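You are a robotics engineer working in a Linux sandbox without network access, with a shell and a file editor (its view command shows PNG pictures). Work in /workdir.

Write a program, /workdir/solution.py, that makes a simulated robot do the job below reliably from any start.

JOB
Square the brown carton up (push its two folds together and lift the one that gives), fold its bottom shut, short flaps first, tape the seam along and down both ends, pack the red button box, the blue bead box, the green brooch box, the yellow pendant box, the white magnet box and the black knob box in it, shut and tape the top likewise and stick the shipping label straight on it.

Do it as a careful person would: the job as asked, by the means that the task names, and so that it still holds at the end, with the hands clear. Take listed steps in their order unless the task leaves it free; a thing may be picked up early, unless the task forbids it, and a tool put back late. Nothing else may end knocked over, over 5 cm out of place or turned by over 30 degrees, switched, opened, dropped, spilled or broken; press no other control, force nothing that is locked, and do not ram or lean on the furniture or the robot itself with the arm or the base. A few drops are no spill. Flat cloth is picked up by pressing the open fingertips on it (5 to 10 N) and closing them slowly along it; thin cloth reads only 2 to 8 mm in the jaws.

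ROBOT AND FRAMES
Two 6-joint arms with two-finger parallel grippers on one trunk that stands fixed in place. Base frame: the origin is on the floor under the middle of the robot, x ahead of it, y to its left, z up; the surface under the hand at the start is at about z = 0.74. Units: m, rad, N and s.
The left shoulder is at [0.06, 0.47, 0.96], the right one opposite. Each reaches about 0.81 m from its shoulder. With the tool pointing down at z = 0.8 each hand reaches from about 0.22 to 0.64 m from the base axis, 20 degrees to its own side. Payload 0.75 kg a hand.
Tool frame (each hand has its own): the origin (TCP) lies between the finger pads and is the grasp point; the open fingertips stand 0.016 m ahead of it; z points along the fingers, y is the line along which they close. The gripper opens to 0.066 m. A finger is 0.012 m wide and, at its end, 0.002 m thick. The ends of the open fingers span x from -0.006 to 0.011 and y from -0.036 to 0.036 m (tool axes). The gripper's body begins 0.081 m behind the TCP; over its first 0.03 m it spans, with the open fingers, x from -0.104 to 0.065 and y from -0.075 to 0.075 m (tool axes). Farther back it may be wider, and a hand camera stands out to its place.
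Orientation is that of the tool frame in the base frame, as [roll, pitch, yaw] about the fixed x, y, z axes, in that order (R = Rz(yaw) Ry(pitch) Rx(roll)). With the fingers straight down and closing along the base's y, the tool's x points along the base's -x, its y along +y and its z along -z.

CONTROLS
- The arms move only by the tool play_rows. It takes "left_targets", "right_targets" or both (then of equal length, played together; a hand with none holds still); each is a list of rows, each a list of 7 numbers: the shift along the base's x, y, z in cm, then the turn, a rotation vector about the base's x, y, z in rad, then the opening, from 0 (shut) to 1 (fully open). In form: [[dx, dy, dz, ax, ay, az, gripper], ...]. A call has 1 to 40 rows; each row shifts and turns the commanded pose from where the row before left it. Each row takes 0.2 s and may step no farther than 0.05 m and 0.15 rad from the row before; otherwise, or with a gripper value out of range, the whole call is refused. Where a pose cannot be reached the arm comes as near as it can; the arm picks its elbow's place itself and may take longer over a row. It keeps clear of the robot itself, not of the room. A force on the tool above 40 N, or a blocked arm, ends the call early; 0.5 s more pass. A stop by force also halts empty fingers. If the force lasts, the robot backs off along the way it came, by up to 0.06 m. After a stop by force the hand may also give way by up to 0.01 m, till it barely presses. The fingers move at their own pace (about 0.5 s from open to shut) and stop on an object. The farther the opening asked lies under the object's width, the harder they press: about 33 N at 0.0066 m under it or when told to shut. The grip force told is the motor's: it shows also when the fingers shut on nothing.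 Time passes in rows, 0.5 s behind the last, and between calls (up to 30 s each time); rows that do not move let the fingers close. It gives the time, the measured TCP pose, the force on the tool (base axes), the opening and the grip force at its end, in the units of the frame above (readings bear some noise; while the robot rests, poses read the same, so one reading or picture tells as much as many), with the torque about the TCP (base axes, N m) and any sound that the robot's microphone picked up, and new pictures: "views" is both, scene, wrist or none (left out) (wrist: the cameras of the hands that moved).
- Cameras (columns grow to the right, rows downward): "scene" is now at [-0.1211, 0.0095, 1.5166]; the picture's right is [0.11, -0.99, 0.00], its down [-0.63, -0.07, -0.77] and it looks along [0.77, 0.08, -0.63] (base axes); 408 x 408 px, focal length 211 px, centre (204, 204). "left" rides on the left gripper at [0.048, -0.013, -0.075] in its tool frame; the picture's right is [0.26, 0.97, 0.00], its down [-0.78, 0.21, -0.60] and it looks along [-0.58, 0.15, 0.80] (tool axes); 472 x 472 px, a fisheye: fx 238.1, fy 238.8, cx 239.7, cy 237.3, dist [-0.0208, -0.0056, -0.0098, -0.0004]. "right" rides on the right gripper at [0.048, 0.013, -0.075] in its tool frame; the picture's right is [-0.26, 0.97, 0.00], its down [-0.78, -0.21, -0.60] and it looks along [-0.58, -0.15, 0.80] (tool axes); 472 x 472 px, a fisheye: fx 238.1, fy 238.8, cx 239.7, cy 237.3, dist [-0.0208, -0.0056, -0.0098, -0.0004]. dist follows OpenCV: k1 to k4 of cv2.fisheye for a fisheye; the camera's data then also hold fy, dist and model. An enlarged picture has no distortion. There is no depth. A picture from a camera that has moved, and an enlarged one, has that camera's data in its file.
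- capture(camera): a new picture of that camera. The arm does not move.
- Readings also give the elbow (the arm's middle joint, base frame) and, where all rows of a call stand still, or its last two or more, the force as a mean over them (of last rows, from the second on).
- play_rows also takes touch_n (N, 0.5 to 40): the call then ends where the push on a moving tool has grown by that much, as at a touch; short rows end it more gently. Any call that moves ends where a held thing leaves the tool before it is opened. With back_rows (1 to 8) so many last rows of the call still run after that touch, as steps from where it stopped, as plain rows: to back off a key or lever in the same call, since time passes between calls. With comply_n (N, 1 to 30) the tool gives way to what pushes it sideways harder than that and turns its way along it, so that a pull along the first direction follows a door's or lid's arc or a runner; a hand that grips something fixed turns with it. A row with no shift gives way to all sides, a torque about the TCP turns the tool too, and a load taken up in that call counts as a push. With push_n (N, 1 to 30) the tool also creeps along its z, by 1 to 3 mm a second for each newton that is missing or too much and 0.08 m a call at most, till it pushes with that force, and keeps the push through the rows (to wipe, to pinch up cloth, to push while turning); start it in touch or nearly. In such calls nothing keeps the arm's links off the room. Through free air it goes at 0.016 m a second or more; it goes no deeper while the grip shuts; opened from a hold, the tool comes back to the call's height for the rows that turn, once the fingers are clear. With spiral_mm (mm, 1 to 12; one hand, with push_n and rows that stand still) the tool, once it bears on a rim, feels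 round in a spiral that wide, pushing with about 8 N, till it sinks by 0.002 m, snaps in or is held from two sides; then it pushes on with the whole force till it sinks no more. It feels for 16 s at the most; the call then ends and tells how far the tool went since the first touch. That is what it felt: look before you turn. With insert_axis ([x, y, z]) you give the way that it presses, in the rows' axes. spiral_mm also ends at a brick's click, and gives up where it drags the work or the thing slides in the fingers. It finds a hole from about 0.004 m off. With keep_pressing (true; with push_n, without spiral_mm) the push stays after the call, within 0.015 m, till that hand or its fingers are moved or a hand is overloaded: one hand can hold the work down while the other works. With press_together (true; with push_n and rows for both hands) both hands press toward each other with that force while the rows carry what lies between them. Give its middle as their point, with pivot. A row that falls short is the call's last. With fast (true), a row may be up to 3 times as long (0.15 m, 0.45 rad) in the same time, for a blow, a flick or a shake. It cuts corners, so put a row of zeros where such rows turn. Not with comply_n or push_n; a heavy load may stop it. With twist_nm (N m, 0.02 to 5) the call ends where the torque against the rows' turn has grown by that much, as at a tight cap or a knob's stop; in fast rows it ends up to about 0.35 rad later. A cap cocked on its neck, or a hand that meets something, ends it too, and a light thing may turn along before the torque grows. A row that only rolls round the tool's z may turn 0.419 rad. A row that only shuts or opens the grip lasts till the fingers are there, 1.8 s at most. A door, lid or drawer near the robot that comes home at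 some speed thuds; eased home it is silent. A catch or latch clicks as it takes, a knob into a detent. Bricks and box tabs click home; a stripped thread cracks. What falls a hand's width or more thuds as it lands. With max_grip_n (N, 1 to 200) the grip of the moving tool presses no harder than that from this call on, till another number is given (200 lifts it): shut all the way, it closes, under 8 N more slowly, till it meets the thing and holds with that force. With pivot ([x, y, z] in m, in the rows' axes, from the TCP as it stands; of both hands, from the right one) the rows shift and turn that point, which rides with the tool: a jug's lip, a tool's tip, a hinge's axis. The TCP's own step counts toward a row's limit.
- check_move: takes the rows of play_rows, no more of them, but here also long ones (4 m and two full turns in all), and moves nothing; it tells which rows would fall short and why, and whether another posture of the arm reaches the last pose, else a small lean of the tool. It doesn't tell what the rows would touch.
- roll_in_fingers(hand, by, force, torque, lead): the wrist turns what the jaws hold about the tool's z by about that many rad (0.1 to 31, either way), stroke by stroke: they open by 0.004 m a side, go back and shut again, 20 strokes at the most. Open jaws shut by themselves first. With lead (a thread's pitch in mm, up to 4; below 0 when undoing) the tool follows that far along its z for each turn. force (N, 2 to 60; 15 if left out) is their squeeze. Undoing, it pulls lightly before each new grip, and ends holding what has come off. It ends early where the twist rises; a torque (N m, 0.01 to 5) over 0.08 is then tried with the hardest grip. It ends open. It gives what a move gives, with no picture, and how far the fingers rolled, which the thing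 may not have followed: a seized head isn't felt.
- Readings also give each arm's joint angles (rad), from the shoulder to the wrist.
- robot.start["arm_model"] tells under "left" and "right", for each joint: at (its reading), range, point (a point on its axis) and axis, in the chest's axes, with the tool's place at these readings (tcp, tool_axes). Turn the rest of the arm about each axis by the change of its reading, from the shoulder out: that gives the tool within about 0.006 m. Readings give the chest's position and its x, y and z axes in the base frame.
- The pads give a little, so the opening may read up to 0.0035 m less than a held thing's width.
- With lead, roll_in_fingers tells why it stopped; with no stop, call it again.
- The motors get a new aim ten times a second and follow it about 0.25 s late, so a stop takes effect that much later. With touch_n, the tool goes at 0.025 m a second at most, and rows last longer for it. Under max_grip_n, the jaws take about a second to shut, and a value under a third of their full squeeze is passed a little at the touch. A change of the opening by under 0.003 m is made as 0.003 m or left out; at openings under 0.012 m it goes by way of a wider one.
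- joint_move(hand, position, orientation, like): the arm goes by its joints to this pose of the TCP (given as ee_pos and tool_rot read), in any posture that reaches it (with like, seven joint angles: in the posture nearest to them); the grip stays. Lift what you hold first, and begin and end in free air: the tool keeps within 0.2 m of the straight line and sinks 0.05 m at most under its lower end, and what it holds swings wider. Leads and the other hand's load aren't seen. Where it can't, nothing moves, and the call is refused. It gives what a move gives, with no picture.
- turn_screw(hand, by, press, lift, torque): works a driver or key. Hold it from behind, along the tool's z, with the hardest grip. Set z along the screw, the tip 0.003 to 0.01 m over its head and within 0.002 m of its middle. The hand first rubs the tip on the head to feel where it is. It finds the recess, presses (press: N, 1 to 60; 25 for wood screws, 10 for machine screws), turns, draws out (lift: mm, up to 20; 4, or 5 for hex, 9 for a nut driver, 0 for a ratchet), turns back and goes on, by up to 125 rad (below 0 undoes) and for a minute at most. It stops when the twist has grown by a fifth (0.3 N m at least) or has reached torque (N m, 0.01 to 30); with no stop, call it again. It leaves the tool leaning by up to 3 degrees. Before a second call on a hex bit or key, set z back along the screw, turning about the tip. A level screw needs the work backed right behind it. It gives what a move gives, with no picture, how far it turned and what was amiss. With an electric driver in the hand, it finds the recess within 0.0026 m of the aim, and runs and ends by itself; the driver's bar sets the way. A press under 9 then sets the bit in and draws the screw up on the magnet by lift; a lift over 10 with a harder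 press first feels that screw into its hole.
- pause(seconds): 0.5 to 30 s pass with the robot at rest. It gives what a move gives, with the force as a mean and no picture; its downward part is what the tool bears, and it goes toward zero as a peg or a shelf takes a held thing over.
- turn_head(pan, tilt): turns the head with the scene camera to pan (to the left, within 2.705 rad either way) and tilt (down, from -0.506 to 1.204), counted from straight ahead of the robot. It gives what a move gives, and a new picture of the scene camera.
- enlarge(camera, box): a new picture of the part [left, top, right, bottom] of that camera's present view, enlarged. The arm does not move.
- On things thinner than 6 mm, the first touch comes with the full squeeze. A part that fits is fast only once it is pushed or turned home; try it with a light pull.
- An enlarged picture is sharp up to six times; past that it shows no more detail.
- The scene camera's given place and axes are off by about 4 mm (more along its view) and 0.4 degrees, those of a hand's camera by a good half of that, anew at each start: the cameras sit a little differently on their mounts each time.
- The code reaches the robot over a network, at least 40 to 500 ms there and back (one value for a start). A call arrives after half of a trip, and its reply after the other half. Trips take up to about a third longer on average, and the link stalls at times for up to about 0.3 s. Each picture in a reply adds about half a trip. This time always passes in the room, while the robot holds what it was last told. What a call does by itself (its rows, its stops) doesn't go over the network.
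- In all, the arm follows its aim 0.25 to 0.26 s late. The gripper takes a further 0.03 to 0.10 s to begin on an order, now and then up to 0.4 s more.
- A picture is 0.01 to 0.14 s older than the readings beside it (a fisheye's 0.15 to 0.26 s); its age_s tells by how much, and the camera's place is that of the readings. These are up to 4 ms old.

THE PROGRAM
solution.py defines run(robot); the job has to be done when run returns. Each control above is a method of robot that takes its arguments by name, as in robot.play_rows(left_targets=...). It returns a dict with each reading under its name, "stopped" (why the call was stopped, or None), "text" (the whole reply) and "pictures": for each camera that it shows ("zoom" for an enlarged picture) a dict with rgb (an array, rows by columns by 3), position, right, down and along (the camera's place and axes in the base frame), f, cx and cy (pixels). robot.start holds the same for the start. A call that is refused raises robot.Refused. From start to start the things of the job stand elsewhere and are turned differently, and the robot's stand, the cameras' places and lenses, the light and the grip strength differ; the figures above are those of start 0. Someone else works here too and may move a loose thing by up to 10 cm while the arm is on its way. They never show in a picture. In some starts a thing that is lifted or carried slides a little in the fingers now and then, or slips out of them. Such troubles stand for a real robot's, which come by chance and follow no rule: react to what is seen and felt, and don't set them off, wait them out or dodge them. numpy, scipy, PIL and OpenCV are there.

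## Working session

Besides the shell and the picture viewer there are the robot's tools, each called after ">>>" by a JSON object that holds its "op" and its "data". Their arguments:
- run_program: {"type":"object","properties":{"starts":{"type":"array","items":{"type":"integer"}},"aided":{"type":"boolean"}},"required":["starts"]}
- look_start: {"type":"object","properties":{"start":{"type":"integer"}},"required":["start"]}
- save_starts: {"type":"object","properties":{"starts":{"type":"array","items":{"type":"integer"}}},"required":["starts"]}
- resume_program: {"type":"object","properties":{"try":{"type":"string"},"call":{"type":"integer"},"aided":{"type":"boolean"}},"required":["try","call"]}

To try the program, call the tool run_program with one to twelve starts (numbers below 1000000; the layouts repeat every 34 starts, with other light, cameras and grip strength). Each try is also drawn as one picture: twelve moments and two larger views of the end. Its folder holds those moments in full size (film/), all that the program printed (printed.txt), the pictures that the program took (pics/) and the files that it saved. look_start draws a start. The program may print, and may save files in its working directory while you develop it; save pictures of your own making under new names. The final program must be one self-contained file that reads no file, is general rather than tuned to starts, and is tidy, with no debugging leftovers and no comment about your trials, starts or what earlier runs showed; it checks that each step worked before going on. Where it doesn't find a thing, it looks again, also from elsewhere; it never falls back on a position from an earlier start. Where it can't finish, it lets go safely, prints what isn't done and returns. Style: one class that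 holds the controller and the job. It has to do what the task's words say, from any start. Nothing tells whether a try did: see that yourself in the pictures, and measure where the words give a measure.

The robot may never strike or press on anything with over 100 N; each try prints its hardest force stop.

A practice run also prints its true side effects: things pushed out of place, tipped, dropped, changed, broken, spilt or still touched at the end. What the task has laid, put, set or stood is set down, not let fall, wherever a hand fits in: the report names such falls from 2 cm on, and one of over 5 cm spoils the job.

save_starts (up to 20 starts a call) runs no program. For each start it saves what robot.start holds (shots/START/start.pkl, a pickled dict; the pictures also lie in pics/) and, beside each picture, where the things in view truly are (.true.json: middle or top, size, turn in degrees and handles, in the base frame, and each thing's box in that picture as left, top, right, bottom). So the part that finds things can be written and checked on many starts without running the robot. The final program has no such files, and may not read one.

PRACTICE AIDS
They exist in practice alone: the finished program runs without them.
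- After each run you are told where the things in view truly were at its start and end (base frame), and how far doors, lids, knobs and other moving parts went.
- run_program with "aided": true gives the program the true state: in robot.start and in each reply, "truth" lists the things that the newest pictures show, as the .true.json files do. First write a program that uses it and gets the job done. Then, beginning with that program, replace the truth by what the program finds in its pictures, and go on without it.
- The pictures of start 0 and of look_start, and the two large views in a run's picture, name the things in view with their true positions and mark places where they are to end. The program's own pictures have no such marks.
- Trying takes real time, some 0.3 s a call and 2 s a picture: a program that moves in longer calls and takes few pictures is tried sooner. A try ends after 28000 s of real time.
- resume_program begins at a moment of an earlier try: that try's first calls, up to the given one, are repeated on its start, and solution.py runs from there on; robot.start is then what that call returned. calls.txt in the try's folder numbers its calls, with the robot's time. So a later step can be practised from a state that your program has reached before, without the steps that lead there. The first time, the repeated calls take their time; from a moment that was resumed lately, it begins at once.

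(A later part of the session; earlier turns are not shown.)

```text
truly, at the start (base frame, m): red button box middle [0.438, 0.283, 0.769], turned -81.0 degrees; brown carton inside top [0.421, -0.019, 0.818], turned -92.0 degrees; blue bead box middle [0.449, 0.189, 0.769], turned -88.0 degrees; green brooch box middle [0.528, 0.292, 0.769], turned -83.0 degrees; yellow pendant box middle [0.538, 0.199, 0.769], turned -81.0 degrees; white magnet box middle [0.617, 0.302, 0.769], turned -88.0 degrees; black knob box middle [0.628, 0.209, 0.769], turned -83.0 degrees; shipping label middle [0.566, -0.523, 0.827], turned -92.0 degrees; brown carton back bottom flap middle [0.372, -0.168, 0.751], turned to 0.0 degrees (shut 90.0, open 0.0); brown carton back wall middle [0.459, -0.17, 0.751], turned to 178.0 degrees (shut 90.0, open 0.0); brown carton front bottom flap middle [0.377, -0.018, 0.742], turned to 0.0 degrees (shut 90.0, open 0.0); brown carton left bottom flap middle [0.382, 0.012, 0.748], turned to 0.0 degrees (shut 90.0, open 0.0); brown carton left wall middle [0.464, 0.009, 0.748], turned to 2.0 degrees (shut 90.0, open 0.0); brown carton back top flap middle [0.545, -0.173, 0.751], turned to 0.0 degrees (shut 90.0, open 0.0); brown carton front top flap middle [0.55, -0.023, 0.742], turned to 0.0 degrees (shut 90.0, open 0.0); brown carton left top flap middle [0.547, 0.007, 0.748], turned to 0.0 degrees (shut 90.0, open 0.0)
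truly, at the end (base frame, m): brown carton middle [0.46, 0.05, 0.79], turned -30.0 degrees; black knob box middle [0.405, -0.049, 0.76], turned 150.0 degrees; shipping label middle [0.41, -0.038, 0.84], turned -119.0 degrees; brown carton back top flap middle [0.406, -0.052, 0.838], turned to 90.3 degrees (shut 90.0, open 0.0); brown carton back wall middle [0.388, -0.086, 0.79], turned to 91.7 degrees (shut 90.0, open 0.0); brown carton right top flap middle [0.483, -0.053, 0.834], turned to 90.0 degrees (shut 90.0, open 0.0); order board middle [0.532, 0.248, 0.746], turned -85.0 degrees; brown carton right wall middle [0.517, -0.071, 0.79], turned to 88.3 degrees (shut 90.0, open 0.0); brown carton left top flap middle [0.364, 0.017, 0.834], turned to 90.0 degrees (shut 90.0, open 0.0); brown carton front top flap middle [0.441, 0.017, 0.838], turned to 90.2 degrees (shut 90.0, open 0.0); brown carton left wall middle [0.331, 0.035, 0.79], turned to 88.3 degrees (shut 90.0, open 0.0); red tape gun middle [0.582, -0.379, 0.781], turned -2.0 degrees; tape board middle [0.573, -0.451, 0.746], turned -92.0 degrees; brown carton front bottom flap middle [0.441, 0.017, 0.742], turned to 90.0 degrees (shut 90.0, open 0.0); label feeder middle [0.592, -0.524, 0.789], turned -92.0 degrees
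truly, parts that move: brown carton back bottom flap turns from 90 (shut) to 0 (open) degrees: 0 at the start, -2 to 90.3 on the way, 90 at the end; brown carton back wall turns from 90 (shut) to 0 (open) degrees: 178 at the start, 45 to 178 on the way, 91.7 at the end; brown carton front bottom flap turns from 90 (shut) to 0 (open) degrees: 0 at the start, -1.1 to 90.3 on the way, 90 at the end; brown carton left bottom flap turns from 90 (shut) to 0 (open) degrees: 0 at the start, 0 to 107.1 on the way, 89.7 at the end; brown carton left wall turns from 90 (shut) to 0 (open) degrees: 2 at the start, 2 to 135 on the way, 88.3 at the end; brown carton back top flap turns from 90 (shut) to 0 (open) degrees: 0 at the start, -67.5 to 90.3 on the way, 90.3 at the end; brown carton front top flap turns from 90 (shut) to 0 (open) degrees: 0 at the start, -71 to 90.3 on the way, 90.2 at the end; brown carton left top flap turns from 90 (shut) to 0 (open) degrees: 0 at the start, -0.9 to 106.8 on the way, 90 at the end

start 226: the program ran to its end; ended at 893 s after 461 calls; force stops 0; side effects: none; picture: runs/101_start226/film.png
truly, at the start (base frame, m): brown carton middle [0.479, 0.157, 0.742], turned -94.0 degrees; red button box middle [0.429, 0.441, 0.769], turned -83.0 degrees; brown carton inside top [0.437, 0.16, 0.818], turned -94.0 degrees; blue bead box middle [0.435, 0.347, 0.769], turned -90.0 degrees; green brooch box middle [0.519, 0.447, 0.769], turned -85.0 degrees; yellow pendant box middle [0.525, 0.353, 0.769], turned -83.0 degrees; white magnet box middle [0.609, 0.453, 0.769], turned -90.0 degrees; black knob box middle [0.615, 0.36, 0.769], turned -85.0 degrees; shipping label middle [0.547, -0.372, 0.827], turned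 -90.0 degrees; brown carton back bottom flap middle [0.382, 0.014, 0.751], turned to 0.0 degrees (shut 90.0, open 0.0); brown carton back wall middle [0.468, 0.008, 0.751], turned to 178.0 degrees (shut 90.0, open 0.0); brown carton front bottom flap middle [0.393, 0.163, 0.742], turned to 0.0 degrees (shut 90.0, open 0.0); brown carton back top flap middle [0.555, 0.002, 0.751], turned to 0.0 degrees (shut 90.0, open 0.0); brown carton left bottom flap middle [0.399, 0.193, 0.748], turned to 0.0 degrees (shut 90.0, open 0.0); order board middle [0.522, 0.4, 0.746], turned -86.0 degrees; brown carton left wall middle [0.481, 0.188, 0.748], turned to 2.0 degrees (shut 90.0, open 0.0)
truly, at the end (base frame, m): brown carton middle [0.448, 0.053, 0.79], turned -29.0 degrees; black knob box middle [0.395, -0.051, 0.76], turned -119.0 degrees; shipping label middle [0.399, -0.036, 0.84], turned -118.0 degrees; brown carton back top flap middle [0.395, -0.05, 0.838], turned to 90.3 degrees (shut 90.0, open 0.0); brown carton back wall middle [0.377, -0.084, 0.79], turned to 91.5 degrees (shut 90.0, open 0.0); brown carton right top flap middle [0.472, -0.049, 0.834], turned to 90.0 degrees (shut 90.0, open 0.0); red tape gun middle [0.553, -0.224, 0.781], turned 2.0 degrees; brown carton right wall middle [0.506, -0.067, 0.79], turned to 88.5 degrees (shut 90.0, open 0.0); order board middle [0.522, 0.4, 0.746], turned -86.0 degrees; brown carton left top flap middle [0.353, 0.018, 0.834], turned to 90.0 degrees (shut 90.0, open 0.0); label feeder middle [0.573, -0.372, 0.789], turned -90.0 degrees; brown carton front top flap middle [0.429, 0.019, 0.838], turned to 90.3 degrees (shut 90.0, open 0.0); tape board middle [0.552, -0.3, 0.746], turned -90.0 degrees; brown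 carton left wall middle [0.319, 0.036, 0.79], turned to 88.5 degrees (shut 90.0, open 0.0); brown carton front bottom flap middle [0.429, 0.019, 0.742], turned to 90.0 degrees (shut 90.0, open 0.0)
truly, parts that move: brown carton back bottom flap turns from 90 (shut) to 0 (open) degrees: 0 at the start, -1.9 to 90.3 on the way, 90 at the end; brown carton back wall turns from 90 (shut) to 0 (open) degrees: 178 at the start, 45 to 178 on the way, 91.5 at the end; brown carton front bottom flap turns from 90 (shut) to 0 (open) degrees: 0 at the start, -1.6 to 90.3 on the way, 90 at the end; brown carton back top flap turns from 90 (shut) to 0 (open) degrees: 0 at the start, -68.2 to 90.3 on the way, 90.3 at the end; brown carton left bottom flap turns from 90 (shut) to 0 (open) degrees: 0 at the start, 0 to 108.5 on the way, 89.7 at the end; brown carton left wall turns from 90 (shut) to 0 (open) degrees: 2 at the start, 2 to 135 on the way, 88.5 at the end; brown carton left top flap turns from 90 (shut) to 0 (open) degrees: 0 at the start, -0.2 to 109.2 on the way, 90 at the end; brown carton front top flap turns from 90 (shut) to 0 (open) degrees: 0 at the start, -67 to 90.3 on the way, 90.3 at the end

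start 228: the program ran to its end; ended at 953 s after 478 calls; force stops 0; side effects: none; picture: runs/101_start228/film.png
truly, at the start (base frame, m): brown carton middle [0.409, -0.007, 0.742], turned -82.0 degrees; red button box middle [0.344, 0.283, 0.769], turned -88.0 degrees; brown carton inside top [0.368, -0.013, 0.818], turned -82.0 degrees; blue bead box middle [0.343, 0.189, 0.769], turned -95.0 degrees; green brooch box middle [0.434, 0.281, 0.769], turned -90.0 degrees; yellow pendant box middle [0.433, 0.187, 0.769], turned -88.0 degrees; white magnet box middle [0.524, 0.279, 0.769], turned -95.0 degrees; black knob box middle [0.523, 0.185, 0.769], turned -90.0 degrees; shipping label middle [0.446, -0.517, 0.827], turned -91.0 degrees; brown carton left bottom flap middle [0.323, 0.011, 0.748], turned to 0.0 degrees (shut 90.0, open 0.0); brown carton front bottom flap middle [0.324, -0.02, 0.742], turned to 0.0 degrees (shut 90.0, open 0.0); brown carton left wall middle [0.405, 0.022, 0.748], turned to 2.0 degrees (shut 90.0, open 0.0); brown carton back bottom flap middle [0.345, -0.168, 0.751], turned to 0.0 degrees (shut 90.0, open 0.0); brown carton back wall middle [0.431, -0.156, 0.751], turned to 178.0 degrees (shut 90.0, open 0.0); brown carton left top flap middle [0.486, 0.034, 0.748], turned to 0.0 degrees (shut 90.0, open 0.0); brown carton front top flap middle [0.495, 0.005, 0.742], turned to 0.0 degrees (shut 90.0, open 0.0)
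truly, at the end (base frame, m): brown carton middle [0.453, 0.05, 0.79], turned -28.0 degrees; black knob box middle [0.401, -0.052, 0.76], turned -119.0 degrees; shipping label middle [0.406, -0.04, 0.84], turned -119.0 degrees; brown carton back top flap middle [0.401, -0.053, 0.838], turned to 90.3 degrees (shut 90.0, open 0.0); order board middle [0.433, 0.234, 0.746], turned -91.0 degrees; brown carton back wall middle [0.383, -0.086, 0.79], turned to 91.0 degrees (shut 90.0, open 0.0); red tape gun middle [0.458, -0.37, 0.781], turned -1.0 degrees; brown carton right top flap middle [0.478, -0.051, 0.834], turned to 90.0 degrees (shut 90.0, open 0.0); brown carton right wall middle [0.512, -0.068, 0.79], turned to 89.0 degrees (shut 90.0, open 0.0); brown carton left top flap middle [0.357, 0.015, 0.834], turned to 90.0 degrees (shut 90.0, open 0.0); brown carton front top flap middle [0.435, 0.017, 0.838], turned to 90.2 degrees (shut 90.0, open 0.0); tape board middle [0.453, -0.445, 0.746], turned -91.0 degrees; brown carton left wall middle [0.323, 0.032, 0.79], turned to 89.0 degrees (shut 90.0, open 0.0); label feeder middle [0.472, -0.517, 0.789], turned -91.0 degrees; orange t-shirt middle [0.659, 0.471, 0.775], its own corners (two of the hem, then the upper outer ends) [[0.579, 0.476, 0.742], [0.656, 0.495, 0.741], [0.676, 0.371, 0.741], [0.599, 0.543, 0.743]], the middle of its top edge [0.752, 0.419, 0.742], 18% lying open; carton leaflet middle [0.696, -0.068, 0.873], turned -92.0 degrees
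truly, parts that move: brown carton left bottom flap turns from 90 (shut) to 0 (open) degrees: 0 at the start, 0 to 106.9 on the way, 89.7 at the end; brown carton front bottom flap turns from 90 (shut) to 0 (open) degrees: 0 at the start, -0.3 to 90.3 on the way, 90 at the end; brown carton left wall turns from 90 (shut) to 0 (open) degrees: 2 at the start, 2 to 135 on the way, 89 at the end; brown carton back bottom flap turns from 90 (shut) to 0 (open) degrees: 0 at the start, -1.6 to 90.3 on the way, 90 at the end; brown carton back wall turns from 90 (shut) to 0 (open) degrees: 178 at the start, 45 to 178 on the way, 91 at the end; brown carton left top flap turns from 90 (shut) to 0 (open) degrees: 0 at the start, 0 to 109.7 on the way, 90 at the end; brown carton front top flap turns from 90 (shut) to 0 (open) degrees: 0 at the start, -67.3 to 90.3 on the way, 90.2 at the end; brown carton back top flap turns from 90 (shut) to 0 (open) degrees: 0 at the start, -74.2 to 90.3 on the way, 90.3 at the end
```

```bash
cd /workdir; ls runs/101_start217; head -5 runs/101_start217/calls.txt | cut -c1-300; grep -n -i "stop" runs/101_start217/calls.txt | cut -c1-250; tail -75 runs/101_start217/calls.txt | cut -c1-150; echo; grep -n -i "stop" runs/101_start222/calls.txt | cut -c1-250; grep -n -i "stop" runs/101_start214/calls.txt runs/101_start221/calls.txt | cut -c1-250
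```

```text
calls.txt
film
film.png
pics
printed.txt
solution.py
1 5.9 s play_rows
2 7.1 s turn_head
3 7.5 s enlarge
4 7.8 s enlarge
5 8.1 s enlarge
475 975.0 s play_rows
476 976.3 s play_rows
477 983.9 s play_rows
478 984.1 s enlarge
479 993.6 s play_rows
480 993.8 s enlarge
481 995.6 s play_rows
482 996.7 s play_rows
483 996.9 s enlarge
484 998.7 s play_rows
485 1000.0 s play_rows
486 1002.1 s play_rows
487 1003.1 s play_rows
488 1004.0 s play_rows
489 1006.3 s play_rows
490 1007.2 s play_rows
491 1008.5 s play_rows
492 1016.1 s play_rows
493 1016.4 s enlarge
494 1025.5 s play_rows
495 1025.8 s enlarge
496 1027.6 s play_rows
497 1027.8 s enlarge
498 1029.7 s play_rows
499 1031.0 s play_rows
500 1033.2 s play_rows
501 1034.1 s play_rows
502 1035.0 s play_rows
503 1037.2 s play_rows
504 1038.2 s play_rows
505 1039.6 s play_rows
506 1047.2 s play_rows
507 1047.4 s enlarge
508 1056.7 s play_rows
509 1057.0 s enlarge
510 1059.4 s play_rows
511 1059.7 s enlarge
512 1061.5 s play_rows
513 1062.9 s play_rows
514 1065.0 s play_rows
515 1065.9 s play_rows
516 1066.9 s play_rows
517 1069.1 s play_rows
518 1070.2 s play_rows
519 1071.5 s play_rows
520 1079.1 s play_rows
521 1079.3 s enlarge
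522 1088.6 s play_rows
523 1088.8 s enlarge
524 1091.3 s play_rows
525 1091.5 s enlarge
526 1093.5 s play_rows
527 1094.8 s play_rows
528 1097.0 s play_rows
529 1097.9 s play_rows
530 1098.8 s play_rows
531 1101.0 s play_rows
532 1101.9 s play_rows
533 1103.3 s play_rows
534 1110.9 s play_rows
535 1111.1 s enlarge
536 1120.3 s play_rows
537 1120.5 s enlarge
538 1122.3 s play_rows
539 1123.4 s play_rows
540 1123.6 s enlarge
541 1125.5 s play_rows
542 1126.8 s play_rows
543 1128.9 s play_rows
544 1129.9 s play_rows
545 1130.8 s play_rows
546 1132.8 s play_rows
547 1133.7 s play_rows
548 1135.0 s play_rows
549 1142.6 s play_rows
```

```bash
cd /workdir && cat src/d_ctl.py
```

```text
# ---------------------------------------------------------------- the controller and the job

class CartonPacker:
    """Moves the arms, keeps track of the things and does the job; a step that fails raises RuntimeError."""

    def __init__(self, robot):
        self.robot, self.reading = robot, robot.start
        self.errors = np.zeros(len(ERROR_SPREAD))
        self.drawn = {hand: SimpleNamespace(side=side, shoulder=vec(0.06, 0.47 * side, 0.96))
                      for hand, side in SIDE.items()}
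        self.arms = {hand: changed(arm, offset=np.zeros(6), opening=1.0, laden=False, load=[])
                     for hand, arm in self.drawn.items()}
        for hand in SIDE:
            self.take_over(hand)
        self.heard = ''
        self.head = self.spot = self.packing_spot = self.carton = self.label = None
        self.gun = self.gun_home = self.held_gun = self.held_box = None
        self.room, self.boxes, self.packed = ROOM, [], []

    # ------------------------------------------------------------ moving

    def read_joints(self, hand):
        """Joint angles as read; the pose tells them more finely than their own readings do."""
        coarse = np.array(self.reading[hand + '_joint angles'])[[0, 1, 3, 4, 5, 6]]
        axes = Rotation.from_euler('xyz', self.reading[hand + '_tool_rot']).as_matrix()
        fine = inverse(self.drawn[hand], np.array(self.reading[hand + '_ee_pos']), axes, coarse)
        return coarse if fine is None else fine

    def joints(self, hand):
        return self.read_joints(hand) + self.arms[hand].offset

    def pose(self, hand):
        return forward(self.arms[hand], self.joints(hand))

    def width(self, hand):
        return self.reading[hand + '_grip_width']

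    def short_by(self, hand):
        return norm(self.pose(hand)[0] - self.arms[hand].position)

    def inward(self, hand):
        return unit((self.arms[hand].shoulder - self.pose(hand)[0]) * vec(1, 1, 0))

    def take_over(self, hand):
        """Go on from where the hand is, as the robot does at the start and after a stop."""
        arm = self.arms[hand]
        arm.q, arm.drift = self.joints(hand), np.zeros(6)
        arm.position, arm.axes = forward(arm, arm.q)
        arm.command = command_for(arm, arm.q, arm.drift)

    def play(self, paths, touching=(), **options):
        """Run a list of (joint angles, opening) for each hand. What a hand in free air is left
        short of its goal is added to its next move; a touching hand keeps pressing instead."""
        paths = self.eased(paths)
        for first in range(0, max(map(len, paths.values())), 40):
            rows = {hand + '_targets': [self.next_row(self.arms[hand], *step) for step in path[first:first + 40]]
                    for hand, path in paths.items()}
            self.reading = self.robot.play_rows(**rows, **options)
            self.heard += ' '.join(line for line in self.reading['text'].split('\n') if 'heard' in line)
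            if self.reading['stopped']:
                for hand in paths:
                    self.take_over(hand)
                raise RuntimeError(self.reading['stopped'])
        for hand in paths:
            arm = self.arms[hand]
            arm.position, arm.axes = forward(arm, arm.q)
            if hand not in touching:
                arm.q = self.joints(hand)
                arm.command = command_for(arm, arm.q, arm.drift)

    def eased(self, paths):
        """The paths with more rows wherever a joint would jump, as it does near a straight wrist."""
        joints = {hand: np.array([self.arms[hand].q] + [q for q, _ in path]) for hand, path in paths.items()}
        parts = 1 + (np.abs(np.diff(np.hstack(list(joints.values())), axis=0)).max(1) / 0.25).astype(int)
        return {hand: [(q, path[i][1]) for i, count in enumerate(parts)
                       for q in np.linspace(*joints[hand][i:i + 2], count + 1)[1:]] for hand, path in paths.items()}

    @staticmethod
    def next_row(arm, q, opening):
        arm.drift = np.clip(arm.drift + (q - arm.q) / 0.002, -1, 1)
        arm.q, arm.opening = q, float(np.clip(opening, 0, 1))
        position, axes = command_for(arm, q, arm.drift)
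        shift, turn = position - arm.command[0], turn_of(axes @ arm.command[1].T)
        shift, turn = shift / max(1, norm(shift) / 0.0495), turn / max(1, norm(turn) / 0.148)
        arm.command = arm.command[0] + shift, turned(turn) @ arm.command[1]
        return [*map(float, 100 * shift), *map(float, turn), arm.opening]

    def move(self, left=None, right=None, step=0.025, turn=0.09, hold=0, touching=(), **options):
        """Move the hands in step along straight lines, each to one waypoint or through a list of them."""
        routes = listed(left, right)
        last = {hand: (arm.position, arm.axes, arm.opening) for hand, arm in self.arms.items()}
        paths = {hand: [(self.arms[hand].q, None)] for hand in routes}
        for i in range(max(map(len, routes.values()))):
            goals = {hand: [old if new is None else new for new, old in zip(route[min(i, len(route) - 1)], last[hand])]
                     for hand, route in routes.items()}
            legs = {hand: (goal[0] - last[hand][0], turn_of(goal[1] @ last[hand][1].T), goal[2] - last[hand][2])
                    for hand, goal in goals.items()}
            count = max(int(max(norm(shift) / step, norm(swing) / turn)) + 1 for shift, swing, _ in legs.values())
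            for (hand, (shift, swing, widening)), t in product(legs.items(), np.arange(1, count + 1) / count):
                position, axes, opening = last[hand]
                q = inverse(self.arms[hand], position + t * shift, turned(t * swing) @ axes, paths[hand][-1][0])
                if not in_range(q):
                    raise RuntimeError(f'the {hand} hand cannot reach {goals[hand][0].round(2)}')
                paths[hand].append((q, opening + t * widening))
            last = goals
        self.play({hand: path[1:] + hold * path[-1:] for hand, path in paths.items()}, touching, **options)

    def push(self, left=None, right=None, step=0.012, **options):
        self.move(left, right, step=step, touching=tuple(SIDE), **options)

    def move_both(self, pairs, **options):
        self.move(*map(list, zip(*pairs)), **options)

    def push_both(self, pairs, **options):
        self.push(*map(list, zip(*pairs)), **options)

    def arrive(self, left=None, right=None, **options):
        """Move through free air, then take up what the hands are left short."""
        self.move(left, right, **options)
        short = {hand: (None, None, None) for hand in listed(left, right) if self.short_by(hand) > 0.002}
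        if short:
            self.move(**short, hold=1)

    def grip(self, hand, opening, force=200):
        self.push(**{hand: (None, None, opening)}, hold=2 if opening else 4, max_grip_n=force)

    def withdraw(self, hand, opening, distance=0.07):
        """Let go and draw back along the fingers."""
        arm = self.arms[hand]
        self.grip(hand, opening)
        self.move(**{hand: (arm.position - distance * arm.axes[:, 2], None, None)})

    def things(self, but=None):
        """The loose things that are known to lie about; the packed boxes go with the carton."""
        packed = [placed_thing(box, self.carton.centre, self.carton.phi) for box in self.packed]
        return [thing for thing in (*packed, *self.boxes, self.label, None if self.held_gun else self.gun)
                if thing and thing is not but and thing is not self.held_box and thing.lost_at is None]

    def obstacles(self, but=None):
        return sum(map(blocks_of, self.things(but)), self.room + (carton_blocks(self.carton) if self.carton else []))

    def room_at(self, postures, obstacles):
        """How far the arms named are from the things and from the other arm at these joint angles."""
        bodies = {hand: arm_blocks(arm, postures.get(hand, arm.q), arm.opening, arm.load)
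                  for hand, arm in self.arms.items()}
        return min(clearance(skin(bodies[hand]), obstacles + bodies[RIGHT if hand == LEFT else LEFT])
                   for hand in postures)

    def joint_line(self, stops):
        """Postures, one for each row, on straight lines between postures."""
        for a, b in zip(stops, stops[1:]):
            poses = [[forward(self.arms[hand], q) for q in np.linspace(a[hand], b[hand], 9)] for hand in a]
            count = 1 + int(8 * max(max(norm(m[0] - n[0]) / 0.04, norm(turn_of(m[1] @ n[1].T)) / 0.135)
                                    for line in poses for m, n in zip(line, line[1:])))
            for t in np.arange(1, count + 1) / count:
                yield {hand: a[hand] + t * (b[hand] - a[hand]) for hand in a}

    def clear_route(self, first, goals):
        """The most direct of a few routes from postures to waypoints that keeps clear of everything."""
        def postures(poses, lift=0.0, aside=0.0):
            return {hand: inverse(self.arms[hand], pose[0] + vec(0, aside * SIDE[hand], lift), pose[1])
                    for hand, pose in poses.items()}

        starts = {hand: forward(self.arms[hand], q) for hand, q in first.items()}
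        final, obstacles = postures(goals), self.obstacles()
        if not all(map(in_range, final.values())):
            raise RuntimeError('a hand cannot reach its place')
        wanted = 0.9 * min(0.025, self.room_at(first, obstacles), self.room_at(final, obstacles))
        detours, routes = [[]], []
        for way in ((0.05,), (0.1,), (0.05, 0.08), (0.16,), (0.12, 0.1)):
            out, back = postures(starts, *way), postures(goals, *way)
            detours += [[back], [out], [out, back]]
        for detour in detours:
            if all(in_range(q) for stop in detour for q in stop.values()):
                route = list(self.joint_line([first, *detour, final]))
                rooms = np.minimum([self.room_at(stop, obstacles) for stop in route], 0.025)
                if rooms.min() >= max(wanted, 0.012):
                    return route
                routes.append((((0.025 - rooms) ** 2).sum(), route))
        return min(routes, key=lambda entry: entry[0])[1]

    def travel(self, left=None, right=None):
        """Move the hands by their joints and round obstacles, each to a waypoint or through a list of them."""
        routes = listed(left, right)
        stop, paths = {hand: self.arms[hand].q for hand in routes}, {hand: [] for hand in routes}
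        for waypoints in zip(*routes.values()):
            for stop in self.clear_route(stop, dict(zip(routes, waypoints))):
                for hand, (_, _, opening) in zip(routes, waypoints):
                    paths[hand].append((stop[hand], self.arms[hand].opening if opening is None else opening))
        self.play(paths)

    def ease_at(self, hand, position, axes):
        """1 for a pose well away from the joints' ends, full stretch and a straight wrist; down to 0."""
        q = inverse(self.arms[hand], position, axes)
        if not in_range(q):
            return 0
        return min(1, q[4] / 0.35, (q[2] - 0.5) / 0.3, *(q - JOINT_LOW) / 0.15, *(JOINT_HIGH - q) / 0.15)

    def fitness(self, hand, waypoint, obstacles, room=0.006):
        """1 for a waypoint that the arm reaches at ease with so much room round the gripper; down to 0."""
        position, axes, opening = waypoint
        ease = self.ease_at(hand, position, axes)
        return ease and np.clip(gap_between(placed(hand_blocks(opening), position, axes), obstacles) / room, 0, ease)

    def step_aside(self, *hands):
        """Take hands to the sides of the carton, out of the way of the view on it."""
        self.wait_at({hand: (vec(0.38, 0.02 + 0.27 * SIDE[hand], 1.02), aim(-60 * SIDE[hand], 20), None)
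                      for hand in hands})

    def park(self, *hands):
        """Take hands off the table, out of the way of the view on all of it."""
        self.wait_at({hand: (vec(0.22, 0.56 * SIDE[hand], 1.03), aim(20 * SIDE[hand], 0), None) for hand in hands})

    def wait_at(self, places):
        if self.held_gun and RIGHT in places:
            places[RIGHT] = self.gun_swing()[1]
        self.travel(**places)

    # ------------------------------------------------------------ looking

    def scene_view(self, point, radius):
        """An enlarged picture of what lies within a radius of a point."""
        size = len(self.head.rgb)
        half = int(min(radius / norm(point - self.head.position) * self.head.focal[0], size / 2))
        column, row = np.clip(project(self.head, point)[0], half, size - half).astype(int).tolist()
        reply = self.robot.enlarge(camera='scene', box=[column - half, row - half, column + half, row + half])
        return true_scene_view(as_view(reply['pictures']['zoom']), self.errors)

    def hand_view(self, hand):
        self.reading = self.robot.pause(seconds=0.5)
        view = as_view(self.robot.capture(camera=hand)['pictures'][hand])
        return true_hand_view(changed(view, hand=hand, arm=self.drawn[hand], q=self.read_joints(hand)), self.errors)

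    def calibrate(self):
        self.park(LEFT, RIGHT)
        self.head = as_view(self.robot.turn_head(pan=0, tilt=0.85)['pictures']['scene'])
        hand_views = []
        for rise in (0.0, 0.015):
            tiles = [self.scene_view(vec(0.46, y, TABLE), 0.2) for y in (0.42, 0.14, -0.14, -0.42)]
            for x, left_y, right_y, z, heading, lean, roll in SURVEY_POSES:
                self.travel((vec(x, left_y, z + rise), aim(heading, lean, roll), 1),
                            (vec(x, right_y, z + rise), aim(-heading, lean, -roll), 1))
                hand_views += [self.hand_view(hand) for hand in SIDE]
            self.park(LEFT, RIGHT)
            errors, marks = find_errors(tiles, hand_views)
            if np.all((marks.reshape(-1, 2) >= 15).sum(0) >= 6):
                break
        else:
            raise RuntimeError('the cameras do not agree on the table')
        self.errors = errors
        for hand, arm in self.arms.items():
            own = errors[ARM_ERRORS[hand]]
            arm.offset, arm.shoulder, arm.q = own[:6], arm.shoulder + own[6:9], arm.q + own[:6]
            arm.position, arm.axes = forward(arm, arm.q)
            arm.command = command_for(arm, arm.q, arm.drift)
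```

```bash
cd /workdir && ls runs/101_start217/pics | grep png | tail -42 | tr '\n' ' '; echo; ls runs/101_start222/pics | grep png | tail -50 | tr '\n' ' '; echo; sed -n 425,476p runs/101_start217/calls.txt | tr '\n' ';'; ls dev/*.py | tr '\n' ' '; cat dev/fin.py
```

```text
344_zoom.png 355_left.png 361_zoom.png 372_left.png 378_zoom.png 387_zoom.png 395_zoom.png 401_zoom.png 422_zoom.png 424_zoom.png 431_zoom.png 433_zoom.png 440_zoom.png 443_right.png 450_right.png 452_zoom.png 454_right.png 475_right.png 476_zoom.png 489_zoom.png 490_zoom.png 498_zoom.png 504_zoom.png 506_zoom.png 512_zoom.png 515_zoom.png 518_zoom.png 528_zoom.png 530_zoom.png 533_zoom.png 544_zoom.png 546_zoom.png 548_zoom.png 558_zoom.png 560_zoom.png 562_zoom.png 573_zoom.png 575_zoom.png 577_zoom.png 587_zoom.png 589_zoom.png 592_zoom.png 
100_zoom.png 112_zoom.png 118_zoom.png 143_zoom.png 145_zoom.png 151_zoom.png 153_zoom.png 161_zoom.png 164_right.png 172_right.png 175_zoom.png 177_right.png 198_right.png 199_zoom.png 213_zoom.png 214_zoom.png 221_zoom.png 228_zoom.png 230_zoom.png 237_zoom.png 239_zoom.png 246_zoom.png 249_zoom.png 255_zoom.png 258_left.png 265_zoom.png 274_left.png 281_zoom.png 291_left.png 298_zoom.png 308_left.png 315_zoom.png 324_left.png 331_zoom.png 341_left.png 347_zoom.png 356_zoom.png 363_zoom.png 369_zoom.png 390_zoom.png 392_zoom.png 397_zoom.png 399_zoom.png 406_zoom.png 409_right.png 421_zoom.png 434_zoom.png 445_zoom.png 455_zoom.png 466_zoom.png 
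425 874.4 s play_rows;426 875.6 s pause;427 875.9 s capture;428 879.6 s enlarge;429 881.9 s play_rows;430 882.8 s play_rows;431 884.0 s play_rows;432 886.5 s play_rows;433 889.0 s play_rows;434 890.2 s play_rows;435 891.7 s play_rows;436 892.8 s play_rows;437 894.2 s play_rows;438 901.5 s play_rows;439 904.3 s play_rows;440 906.4 s play_rows;441 906.6 s enlarge;442 907.4 s enlarge;443 915.6 s play_rows;444 916.7 s play_rows;445 918.1 s play_rows;446 919.2 s play_rows;447 920.1 s play_rows;448 925.4 s play_rows;449 925.6 s enlarge;450 927.5 s play_rows;451 928.6 s play_rows;452 931.6 s play_rows;453 933.3 s play_rows;454 935.6 s play_rows;455 935.8 s enlarge;456 940.9 s play_rows;457 941.1 s enlarge;458 942.6 s play_rows;459 944.2 s play_rows;460 945.9 s play_rows;461 949.0 s play_rows;462 950.8 s play_rows;463 951.0 s enlarge;464 960.2 s play_rows;465 962.4 s play_rows;466 962.6 s enlarge;467 964.5 s play_rows;468 964.7 s enlarge;469 966.5 s play_rows;470 967.9 s play_rows;471 970.0 s play_rows;472 971.0 s play_rows;473 971.9 s play_rows;474 974.0 s play_rows;475 975.0 s play_rows;476 976.3 s play_rows;dev/body.py dev/cal.py dev/calib.py dev/dims.py dev/dv.py dev/e1.py dev/e10.py dev/e11.py dev/e12.py dev/e13.py dev/e14.py dev/e15.py dev/e16.py dev/e17.py dev/e18.py dev/e19.py dev/e2.py dev/e20.py dev/e21.py dev/e22.py dev/e23.py dev/e24.py dev/e25.py dev/e26.py dev/e27.py dev/e28.py dev/e29.py dev/e3.py dev/e30.py dev/e31.py dev/e32.py dev/e33.py dev/e34.py dev/e35.py dev/e4.py dev/e5.py dev/e6.py dev/e7.py dev/e8.py dev/e9.py dev/ev.py dev/ev2.py dev/fin.py dev/fitcal.py dev/fold.py dev/fr.py dev/fr2.py dev/gv.py dev/k2.py dev/k3.py dev/k4.py dev/k5.py dev/kin.py dev/lb.py dev/lg.py dev/lib.py dev/mkposes.py dev/mock.py dev/mock2.py dev/p1.py dev/p10.py dev/p11.py dev/p12.py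 dev/p13.py dev/p14.py dev/p15.py dev/p16.py dev/p17.py dev/p18.py dev/p19.py dev/p2.py dev/p3.py dev/p4.py dev/p5.py dev/p6.py dev/p7.py dev/p8.py dev/p9.py dev/poses.py dev/q1.py dev/rect.py dev/selposes.py dev/sq.py dev/sub.py dev/t1.py dev/t10.py dev/t11.py dev/t12.py dev/t2.py dev/t3.py dev/t4.py dev/t5.py dev/t6.py dev/t7.py dev/t8.py dev/t9.py dev/tcal.py dev/tcal2.py dev/tl.py dev/tp.py dev/vis.py dev/wrap.py dev/x1.py dev/x2.py dev/x3.py dev/x4.py import sys,glob,cv2,numpy as np,os
rows=[]
for run in sorted(glob.glob(f'/workdir/runs/{sys.argv[1]}*'),key=lambda r:int(r.split('start')[-1])):
    P=sorted(glob.glob(run+'/pics/*.png'),key=lambda p:int(os.path.basename(p).split('_')[0]))
    n=lambda p:int(os.path.basename(p).split('_')[0])
    Z=[p for p in P if 'zoom' in p]; L=[p for p in P if 'left' in p and n(p)>120]
    if not L: L=[Z[-1]]
    pick=[[z for z in Z if n(z)<n(L[0])][-5], ([z for z in Z if n(z)>n(L[-1])]+Z[-1:]*2)[1], Z[-1]]
    im=np.hstack([cv2.resize(cv2.imread(p)[c:-c,c:-c],(220,220),interpolation=cv2.INTER_AREA) for p,c in zip(pick,(60,70,5))])
    cv2.putText(im,run.split('start')[-1],(4,16),0,.6,(255,255,255),2); rows.append(im)
if len(rows)%2: rows.append(rows[0]*0)
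cv2.imwrite('/workdir/v.png',np.vstack([np.hstack(rows[i:i+2]) for i in range(0,len(rows),2)]))
```

```bash
cd /workdir && cat src/e_look.py; grep -n "def fit_held_label" -A28 src/c_vision.py
```

```text
    def scene_look(self, point, radius):
        arms = [part for hand, arm in self.arms.items()
                for part in arm_blocks(arm, self.joints(hand), self.width(hand) / FULL_OPENING, arm.load)]
        return with_edges(self.scene_view(point, radius), arms)

    def hand_look(self, hand):
        return with_edges(self.hand_view(hand), placed(hand_blocks(self.width(hand) / FULL_OPENING), *self.pose(hand)))

    def looks_for(self, thing, hand, slack, close):
        """One view after another in which to seek a thing, each with how far to search."""
        if close:
            yield (self.scene_look(thing.centre, 0.15) if thing.name == LABEL
                   else behind(self.hand_look(hand), [carton_shape(self.carton)])), 0.02
            self.park(hand)
        yield self.scene_look(thing.centre, 1.3 * slack + 0.05), slack
        self.park(LEFT, RIGHT)
        yield self.scene_look(thing.centre, 0.36), 0.3
        aside = SIDE[hand] * np.clip(SIDE[hand] * thing.centre[1], 0.15, 0.55)
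        self.travel(**{hand: (vec(0.4, aside, 1.0), aim(0, 10), None)})
        yield self.hand_look(hand), 0.2

    def find(self, thing, hand, slack=0.13, close=False):
        """Bring the place of a box, the gun or the label up to date; the hand may be close to it already."""
        for view, reach in self.looks_for(thing, hand, slack, close):
            found = fit_loose(view, thing, reach)
            if found:
                vars(thing).update(vars(found))
                return thing
        raise RuntimeError(f'the {thing.name} cannot be found')

    def find_fallen(self, thing, hand):
        """Seek a thing that has got away: under where that was felt, by the carton and where it lay before.

        It may have knocked the boxes on the board about, so those are looked up first."""
        places = [place * vec(1, 1, 0) + BOARD * UP for place in (thing.lost_at, self.carton.centre, thing.centre)]
        middle, slack = (places[0] + places[2]) / 2, norm(places[0] - places[2]) / 2 + 0.2
        self.park(LEFT, RIGHT)
        for box in (box for box in self.boxes if box.lost_at is None):
            vars(box).update(vars(fit_loose(self.scene_look(box.centre, 0.2), box, 0.11) or box))
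        obstacles, known = self.obstacles(), [carton_shape(self.carton), *map(loose_shape, self.things())]
        looks = [(behind(self.scene_look(middle, slack + 0.05), known), middle, slack)]
        for place, enough in zip(places, (30, 20, 8)):
            heading = heading_of(place - self.arms[hand].shoulder)
            for roll in (110, -110):
                tools = [aim(heading + aside, lean, roll) for lean, aside in product((15, 30, 45), (0, 30, -30))]
                lookouts = [(place - back * tool[:, 2], tool, 1) for tool, back in product(tools, (0.21, 0.28))]
                self.travel(**{hand: max(lookouts, key=lambda waypoint: self.fitness(hand, waypoint, obstacles, 0.02))})
                looks.append((behind(self.hand_look(hand), known), place, 0.15))
            found = fit_fallen(looks, thing, obstacles)
            if found.quality > enough:
                return vars(thing).update(vars(found), lost_at=None)
        raise RuntimeError(f'the {thing.name} has slipped out and cannot be found')

    def approach(self, thing, hand, waypoint):
        """Travel to waypoint(), which goes by a thing's place, again if the thing is moved meanwhile."""
        for _ in range(4):
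            before = changed(thing)
            self.travel(**{hand: waypoint()})
            if same_place(self.find(thing, hand, close=True), before):
                if norm(self.arms[hand].position - waypoint()[0]) > 0.02:
                    self.travel(**{hand: waypoint()})
                return
        raise RuntimeError(f'the {thing.name} does not stay put')

    def find_carton(self, slack=0.02, theta_slack=0, flap_slack=0, **expected):
        """Look for the carton where and as it is expected, and farther off if that fits poorly."""
        self.carton = changed(self.carton, **expected)
        view = self.scene_look(self.carton.centre + 0.82 * UP, 0.25)
        fits = [fit_carton(view, self.carton, slack, theta_slack, flap_slack)]
        if fits[0].quality < 0.2:
            fits.append(fit_carton(view, self.carton, 0.13, theta_slack, flap_slack))
        if not self.accept_carton(fits):
            raise RuntimeError('the carton is not as expected')

    def accept_carton(self, fits):
        best = max(fits, key=lambda fit: fit.quality)
        if best.quality > 0.13:
            self.carton = best
        return self.carton is best

    def seek_carton(self, *guesses):
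        """Look all round for a carton like one of the guesses, if need be from the hands too."""
        for hand in (None, LEFT, RIGHT):
            if hand:
                self.step_aside(hand)
            view = self.hand_look(hand) if hand else self.scene_look(guesses[0].centre + 0.8 * UP, 0.3)
            fits = []
            for guess in guesses:
                loose, lying = min(guess.flaps) < 90, guess.stance == LYING
                skew = {LYING: 90, INVERTED: 30, UPRIGHT: 0}[guess.stance]
                fits.append(fit_carton(view, guess, 0.15, loose * skew, 50 * (loose and not lying)))
            if self.accept_carton(fits):
                return
        raise RuntimeError('the carton cannot be found')

    def approach_carton(self, waypoints):
        """Travel to waypoints(), which go by the carton's place, again if it is moved meanwhile."""
        for _ in range(3):
            self.travel(*waypoints())
            before = self.carton
            self.find_carton()
            if same_place(self.carton, before):
                return
        raise RuntimeError('the carton does not stay put')

    def find_held_gun(self):
        for _ in range(2):
            held = fit_held_gun(with_edges(self.hand_view(RIGHT), []), *self.pose(RIGHT))
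            if held:
                return self.note_held_gun(held)
        raise RuntimeError('the tape gun does not show in the hand')

    def survey(self):
        """Find the gun, which tells how the table stands to the robot, and from it the rest."""
        def sought(name, hand, *place):
            return self.find(loose(name, vec(*place)), hand, 0.21)

        self.gun = sought(GUN, RIGHT, 0.48, -0.28, BOARD + GUN_HALF_HEIGHT)
        x, y, _ = self.gun.centre
        leaflet = block((x + 0.23, y, TABLE), (x + 0.4, y + 0.65, 1.0))
        self.room = ROOM + [leaflet]
        self.label = sought(LABEL, RIGHT, x, y - 0.15, FEEDER)
        self.boxes = [sought(name, LEFT, x - 0.02, y + 0.66, BOARD + BOX_HALF[2]) for name in BOXES]
        self.seek_carton(SimpleNamespace(stance=LYING, centre=vec(0.44, y + 0.3, 0), phi=90, theta=FLAT, flaps=[0] * 4))

    def tape_is_on(self):
        """Whether the seam and the near end show the tape's colour, which has less blue than the card's."""
        path = ([(along, 0) for along in np.linspace(-0.095, 0.105, 30)]
                + [(0.109, height) for height in np.linspace(-0.004, -0.026, 8)])
        points = [[self.on_top(along, aside, height) for aside in (-0.055, 0.055, -0.006, 0, 0.006)]
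                  for along, height in path]
        colours = colours_at(self.scene_view(self.on_top(0, 0, -0.02), 0.16), np.array(points))
        blue = colours[..., 2] / colours[..., 0]
        return (blue[:, 2:].mean(1) > 0.82 * blue[:, :2].mean(1)).sum() <= 2

260:def fit_held_label(view, position, tool, phi):
261-    """How far the label, which droops from the corner that a hand holds, is turned from a heading."""
262-    def misfit(values):
263-        turn, roll, droop, bend, *shift_mm = values
264-        axes, half, strips = rot_z(phi + turn) @ rot_x(roll), LABEL_HALF / (3, 1, 1), []
265-        corner = position + axes @ vec(*shift_mm, 0) / 1000
266-        for own in (axes @ rot_y(droop + way * bend) for way in (-1, 0, 1)):
267-            strips.append((corner + own @ half, own, half))
268-            corner = corner + 2 * half[0] * own[:, 0]
269-        return -match(unprinted, (strips, []))[0]
270-
271-    unprinted = with_edges(changed(view, rgb=cv2.morphologyEx(view.rgb, cv2.MORPH_CLOSE, np.ones((9, 9)))), [])
272-    unprinted.screens = placed(hand_blocks(0), position, tool)
273-    guesses = sorted(product(range(-24, 25, 3), (-11, -19), (14, 17, 20), [9], (-7, -2), [-7]), key=misfit)
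274-    return min((least(misfit, vec(*guess), 3) for guess in guesses[:6]), key=misfit)[0]
275-
276-
277-def carton_shape(carton):
278-    return carton_blocks(carton), []
279-
280-
281-def fit_carton(view, expected, slack, theta_slack, flap_slack):
282-    """The carton whose place, squareness and flaps fit best within so much of those expected.
283-
284-    Its floor may be hidden by boxes. A spread flap shows little, so it takes more to count as moved."""
285-    def carton(values):
286-        return changed(expected, centre=vec(*values[:2], 0), phi=values[2], theta=values[3], flaps=list(values[4:]))
287-
288-    def evidence(guess):
```

```bash
cd /workdir && cat > dev/mo.py <<'E'
import sys,cv2,numpy as np
run='/workdir/runs/'+sys.argv[1]; S=int(sys.argv[2]); C=int(sys.argv[3])
ims=[]
for n in sys.argv[4:]:
    import glob
    p=glob.glob(f'{run}/pics/{n}_*.png')[0] if '/' not in n else '/workdir/runs/'+n
    im=cv2.resize(cv2.imread(p),(S,S),interpolation=cv2.INTER_AREA); cv2.putText(im,n[-20:],(4,16),0,.55,(255,255,255),2); ims.append(im)
while len(ims)%C: ims.append(ims[0]*0)
cv2.imwrite('/workdir/v.png',np.vstack([np.hstack(ims[i:i+C]) for i in range(0,len(ims),C)]))
E
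python3 dev/mo.py 101_start217 330 4 504 506 512 515 518 528 530 533
```

```text
(no output)
```

View /workdir/v.png

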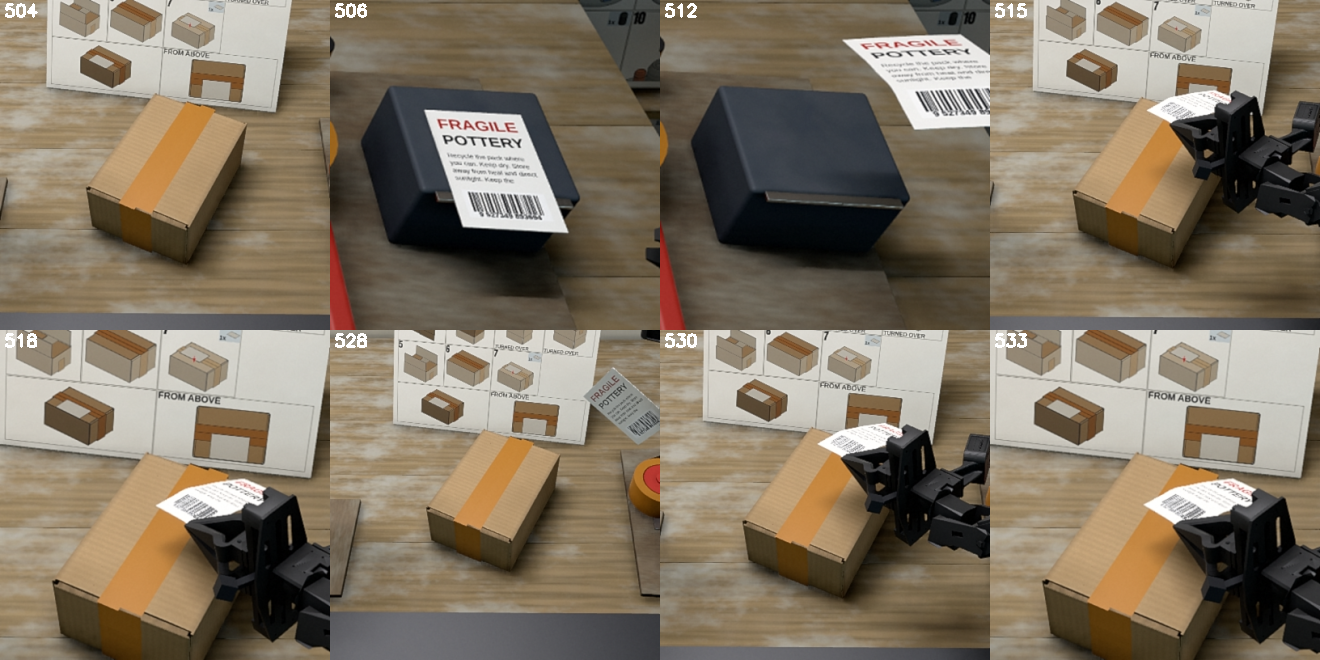

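```bash
cd /workdir && sed -n 1,135p src/a_base.py
```

```text
"""Squares up a flat carton, tapes its bottom, packs six boxes, tapes its top and labels it.

Lengths are in metres, joint angles in radians and all other angles in degrees.
A waypoint is (position, axes, opening), where None keeps what the hand has.
A block is (centre, axes, half sizes); things and arms are modelled as lists of blocks.
The carton's length lies along u, at the heading phi; v is level and points to the right of u.
"""
from contextlib import suppress
from itertools import islice, product, takewhile
from types import SimpleNamespace

import cv2
import numpy as np
from scipy.ndimage import map_coordinates
from scipy.optimize import minimize
from scipy.spatial.transform import Rotation

LEFT, RIGHT = 'left', 'right'
SIDE = {LEFT: 1, RIGHT: -1}
UP = np.array([0.0, 0.0, 1.0])

TABLE, BOARD, FEEDER = 0.74, 0.752, 0.827
# Things are sought up to so far behind their expected place; the leaflet at the back has drawings that look like them.
FARTHEST = 0.15
LENGTH, WIDTH, HEIGHT, FLAP, CARD = 0.21, 0.15, 0.096, 0.075, 0.004
LYING, INVERTED, UPRIGHT = 'lying', 'inverted', 'upright'
RIM = {INVERTED: 0.912, UPRIGHT: 0.839}
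FLAT, TAPING_HEADING = 2, 151
NEAR_FLAP, LEFT_FLAP, FAR_FLAP, RIGHT_FLAP = range(4)
GUN, LABEL = 'tape gun', 'shipping label'
# The boxes in their order, with the colours of their lids as shares of the white of their stickers.
BOXES = {'red button box': (0.75, 0.28, 0.24), 'blue bead box': (0.29, 0.45, 0.72),
         'green brooch box': (0.34, 0.57, 0.38), 'yellow pendant box': (0.92, 0.77, 0.22),
         'white magnet box': (0.97, 0.98, 1.0), 'black knob box': (0.23, 0.23, 0.23)}
BOX_HALF = np.array([0.026, 0.026, 0.017])
# The places in the carton as (column, row), in the order in which they are filled.
SLOTS, COLUMN, ROW = [(column, row) for row in (1, -1) for column in (1, -1, 0)], 0.056, 0.036
LABEL_HALF, LABEL_ASIDE = np.array([0.057, 0.038, 0.0003]), -0.026
# Places on the tape gun: x runs toward its nose and z up, as it lies on its board.
GUN_GRIP = np.array([-0.038, -0.017, -0.009])
GUN_ROLL = np.array([0.038, 0.0105, 0.0])
GUN_ROLLER = np.array([0.141, -0.051, 0.0])
GUN_HALF_HEIGHT = 0.029
# How far the fingers lean toward the gun's nose, for the arm to reach all of the seam.
GUN_LEAN = {INVERTED: 26, UPRIGHT: 32}


# ---------------------------------------------------------------- geometry

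def vec(*parts):
    return np.array(parts, float)


def norm(a):
    return np.linalg.norm(a, axis=-1)


def unit(a):
    return a / (norm(a)[..., None] + 1e-12)


def sin(angle):
    return np.sin(np.radians(angle))


def cos(angle):
    return np.cos(np.radians(angle))


def wrap(angle, period=360):
    return (angle + period / 2) % period - period / 2


def rot_x(angle):
    c, s = cos(angle), sin(angle)
    return np.array([[1, 0, 0], [0, c, -s], [0, s, c]])


def rot_y(angle):
    c, s = cos(angle), sin(angle)
    return np.array([[c, 0, s], [0, 1, 0], [-s, 0, c]])


def rot_z(angle):
    c, s = cos(angle), sin(angle)
    return np.array([[c, -s, 0], [s, c, 0], [0, 0, 1]])


def turn_of(matrix):
    return Rotation.from_matrix(matrix).as_rotvec()


def turned(rotation_vector):
    return Rotation.from_rotvec(rotation_vector).as_matrix()


def heading_of(direction):
    return np.degrees(np.arctan2(direction[1], direction[0]))


def level_axes(phi):
    return vec(cos(phi), sin(phi), 0), vec(sin(phi), -cos(phi), 0)


def aim(heading, lean, roll=0):
    """Axes of a tool whose fingers lean from straight down toward a heading."""
    return rot_z(heading) @ rot_y(180 - lean) @ rot_z(roll)


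def tip(point, axes, opening):
    """Waypoint that puts the middle of the fingertips at a point."""
    return point - 0.016 * axes[:, 2], axes, opening


def tip_corner(point, axes):
    """Waypoint that puts the leading corners of the open fingertips at a point."""
    return point - axes @ vec(-0.006, 0, 0.016), axes, 0.8


def listed(left, right):
    """The hands that have a waypoint or a list of them, each with a list."""
    return {hand: route if isinstance(route, list) else [route]
            for hand, route in ((LEFT, left), (RIGHT, right)) if route is not None}


def block(low, high):
    low, high = vec(*low), vec(*high)
    return (low + high) / 2, np.eye(3), np.abs(high - low) / 2


def placed(blocks, origin, axes):
    return [(origin + axes @ centre, axes @ own, half) for centre, own, half in blocks]


def stacked(blocks):
```

```bash
cd /workdir && sed -n 372,433p runs/101_start222/calls.txt | tr '\n' ';'; python3 dev/mo.py 101_start222 330 4 356 399 406 409 421 434 445 466
```

```text
372 759.4 s play_rows;373 760.3 s play_rows;374 763.9 s play_rows;375 765.3 s play_rows;376 767.4 s play_rows;377 767.6 s enlarge;378 779.8 s play_rows;379 783.4 s play_rows;380 784.8 s play_rows;381 785.7 s play_rows;382 787.2 s play_rows;383 789.3 s play_rows;384 790.3 s play_rows;385 791.3 s play_rows;386 794.9 s play_rows;387 796.2 s play_rows;388 803.9 s play_rows;389 804.2 s enlarge;390 812.3 s play_rows;391 813.7 s play_rows;392 814.6 s play_rows;393 816.1 s play_rows;394 818.2 s play_rows;395 819.2 s play_rows;396 823.1 s play_rows;397 824.4 s play_rows;398 832.1 s play_rows;399 832.3 s enlarge;400 840.4 s play_rows;401 842.1 s play_rows;402 843.0 s play_rows;403 844.5 s play_rows;404 846.6 s play_rows;405 847.6 s play_rows;406 848.8 s play_rows;407 850.1 s play_rows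;408 857.9 s play_rows;409 858.1 s enlarge;410 866.2 s play_rows;411 868.0 s play_rows;412 868.9 s play_rows;413 870.2 s play_rows;414 872.4 s play_rows;415 873.3 s play_rows;416 874.2 s play_rows;417 875.5 s play_rows;418 883.2 s play_rows;419 883.4 s enlarge;420 891.5 s play_rows;421 893.2 s play_rows;422 894.1 s play_rows;423 895.5 s play_rows;424 897.6 s play_rows;425 898.5 s play_rows;426 899.4 s play_rows;427 900.8 s play_rows;428 908.4 s play_rows;429 914.2 s play_rows;430 915.5 s play_rows;431 916.9 s play_rows;432 918.2 s play_rows;433 919.5 s play_rows;
```

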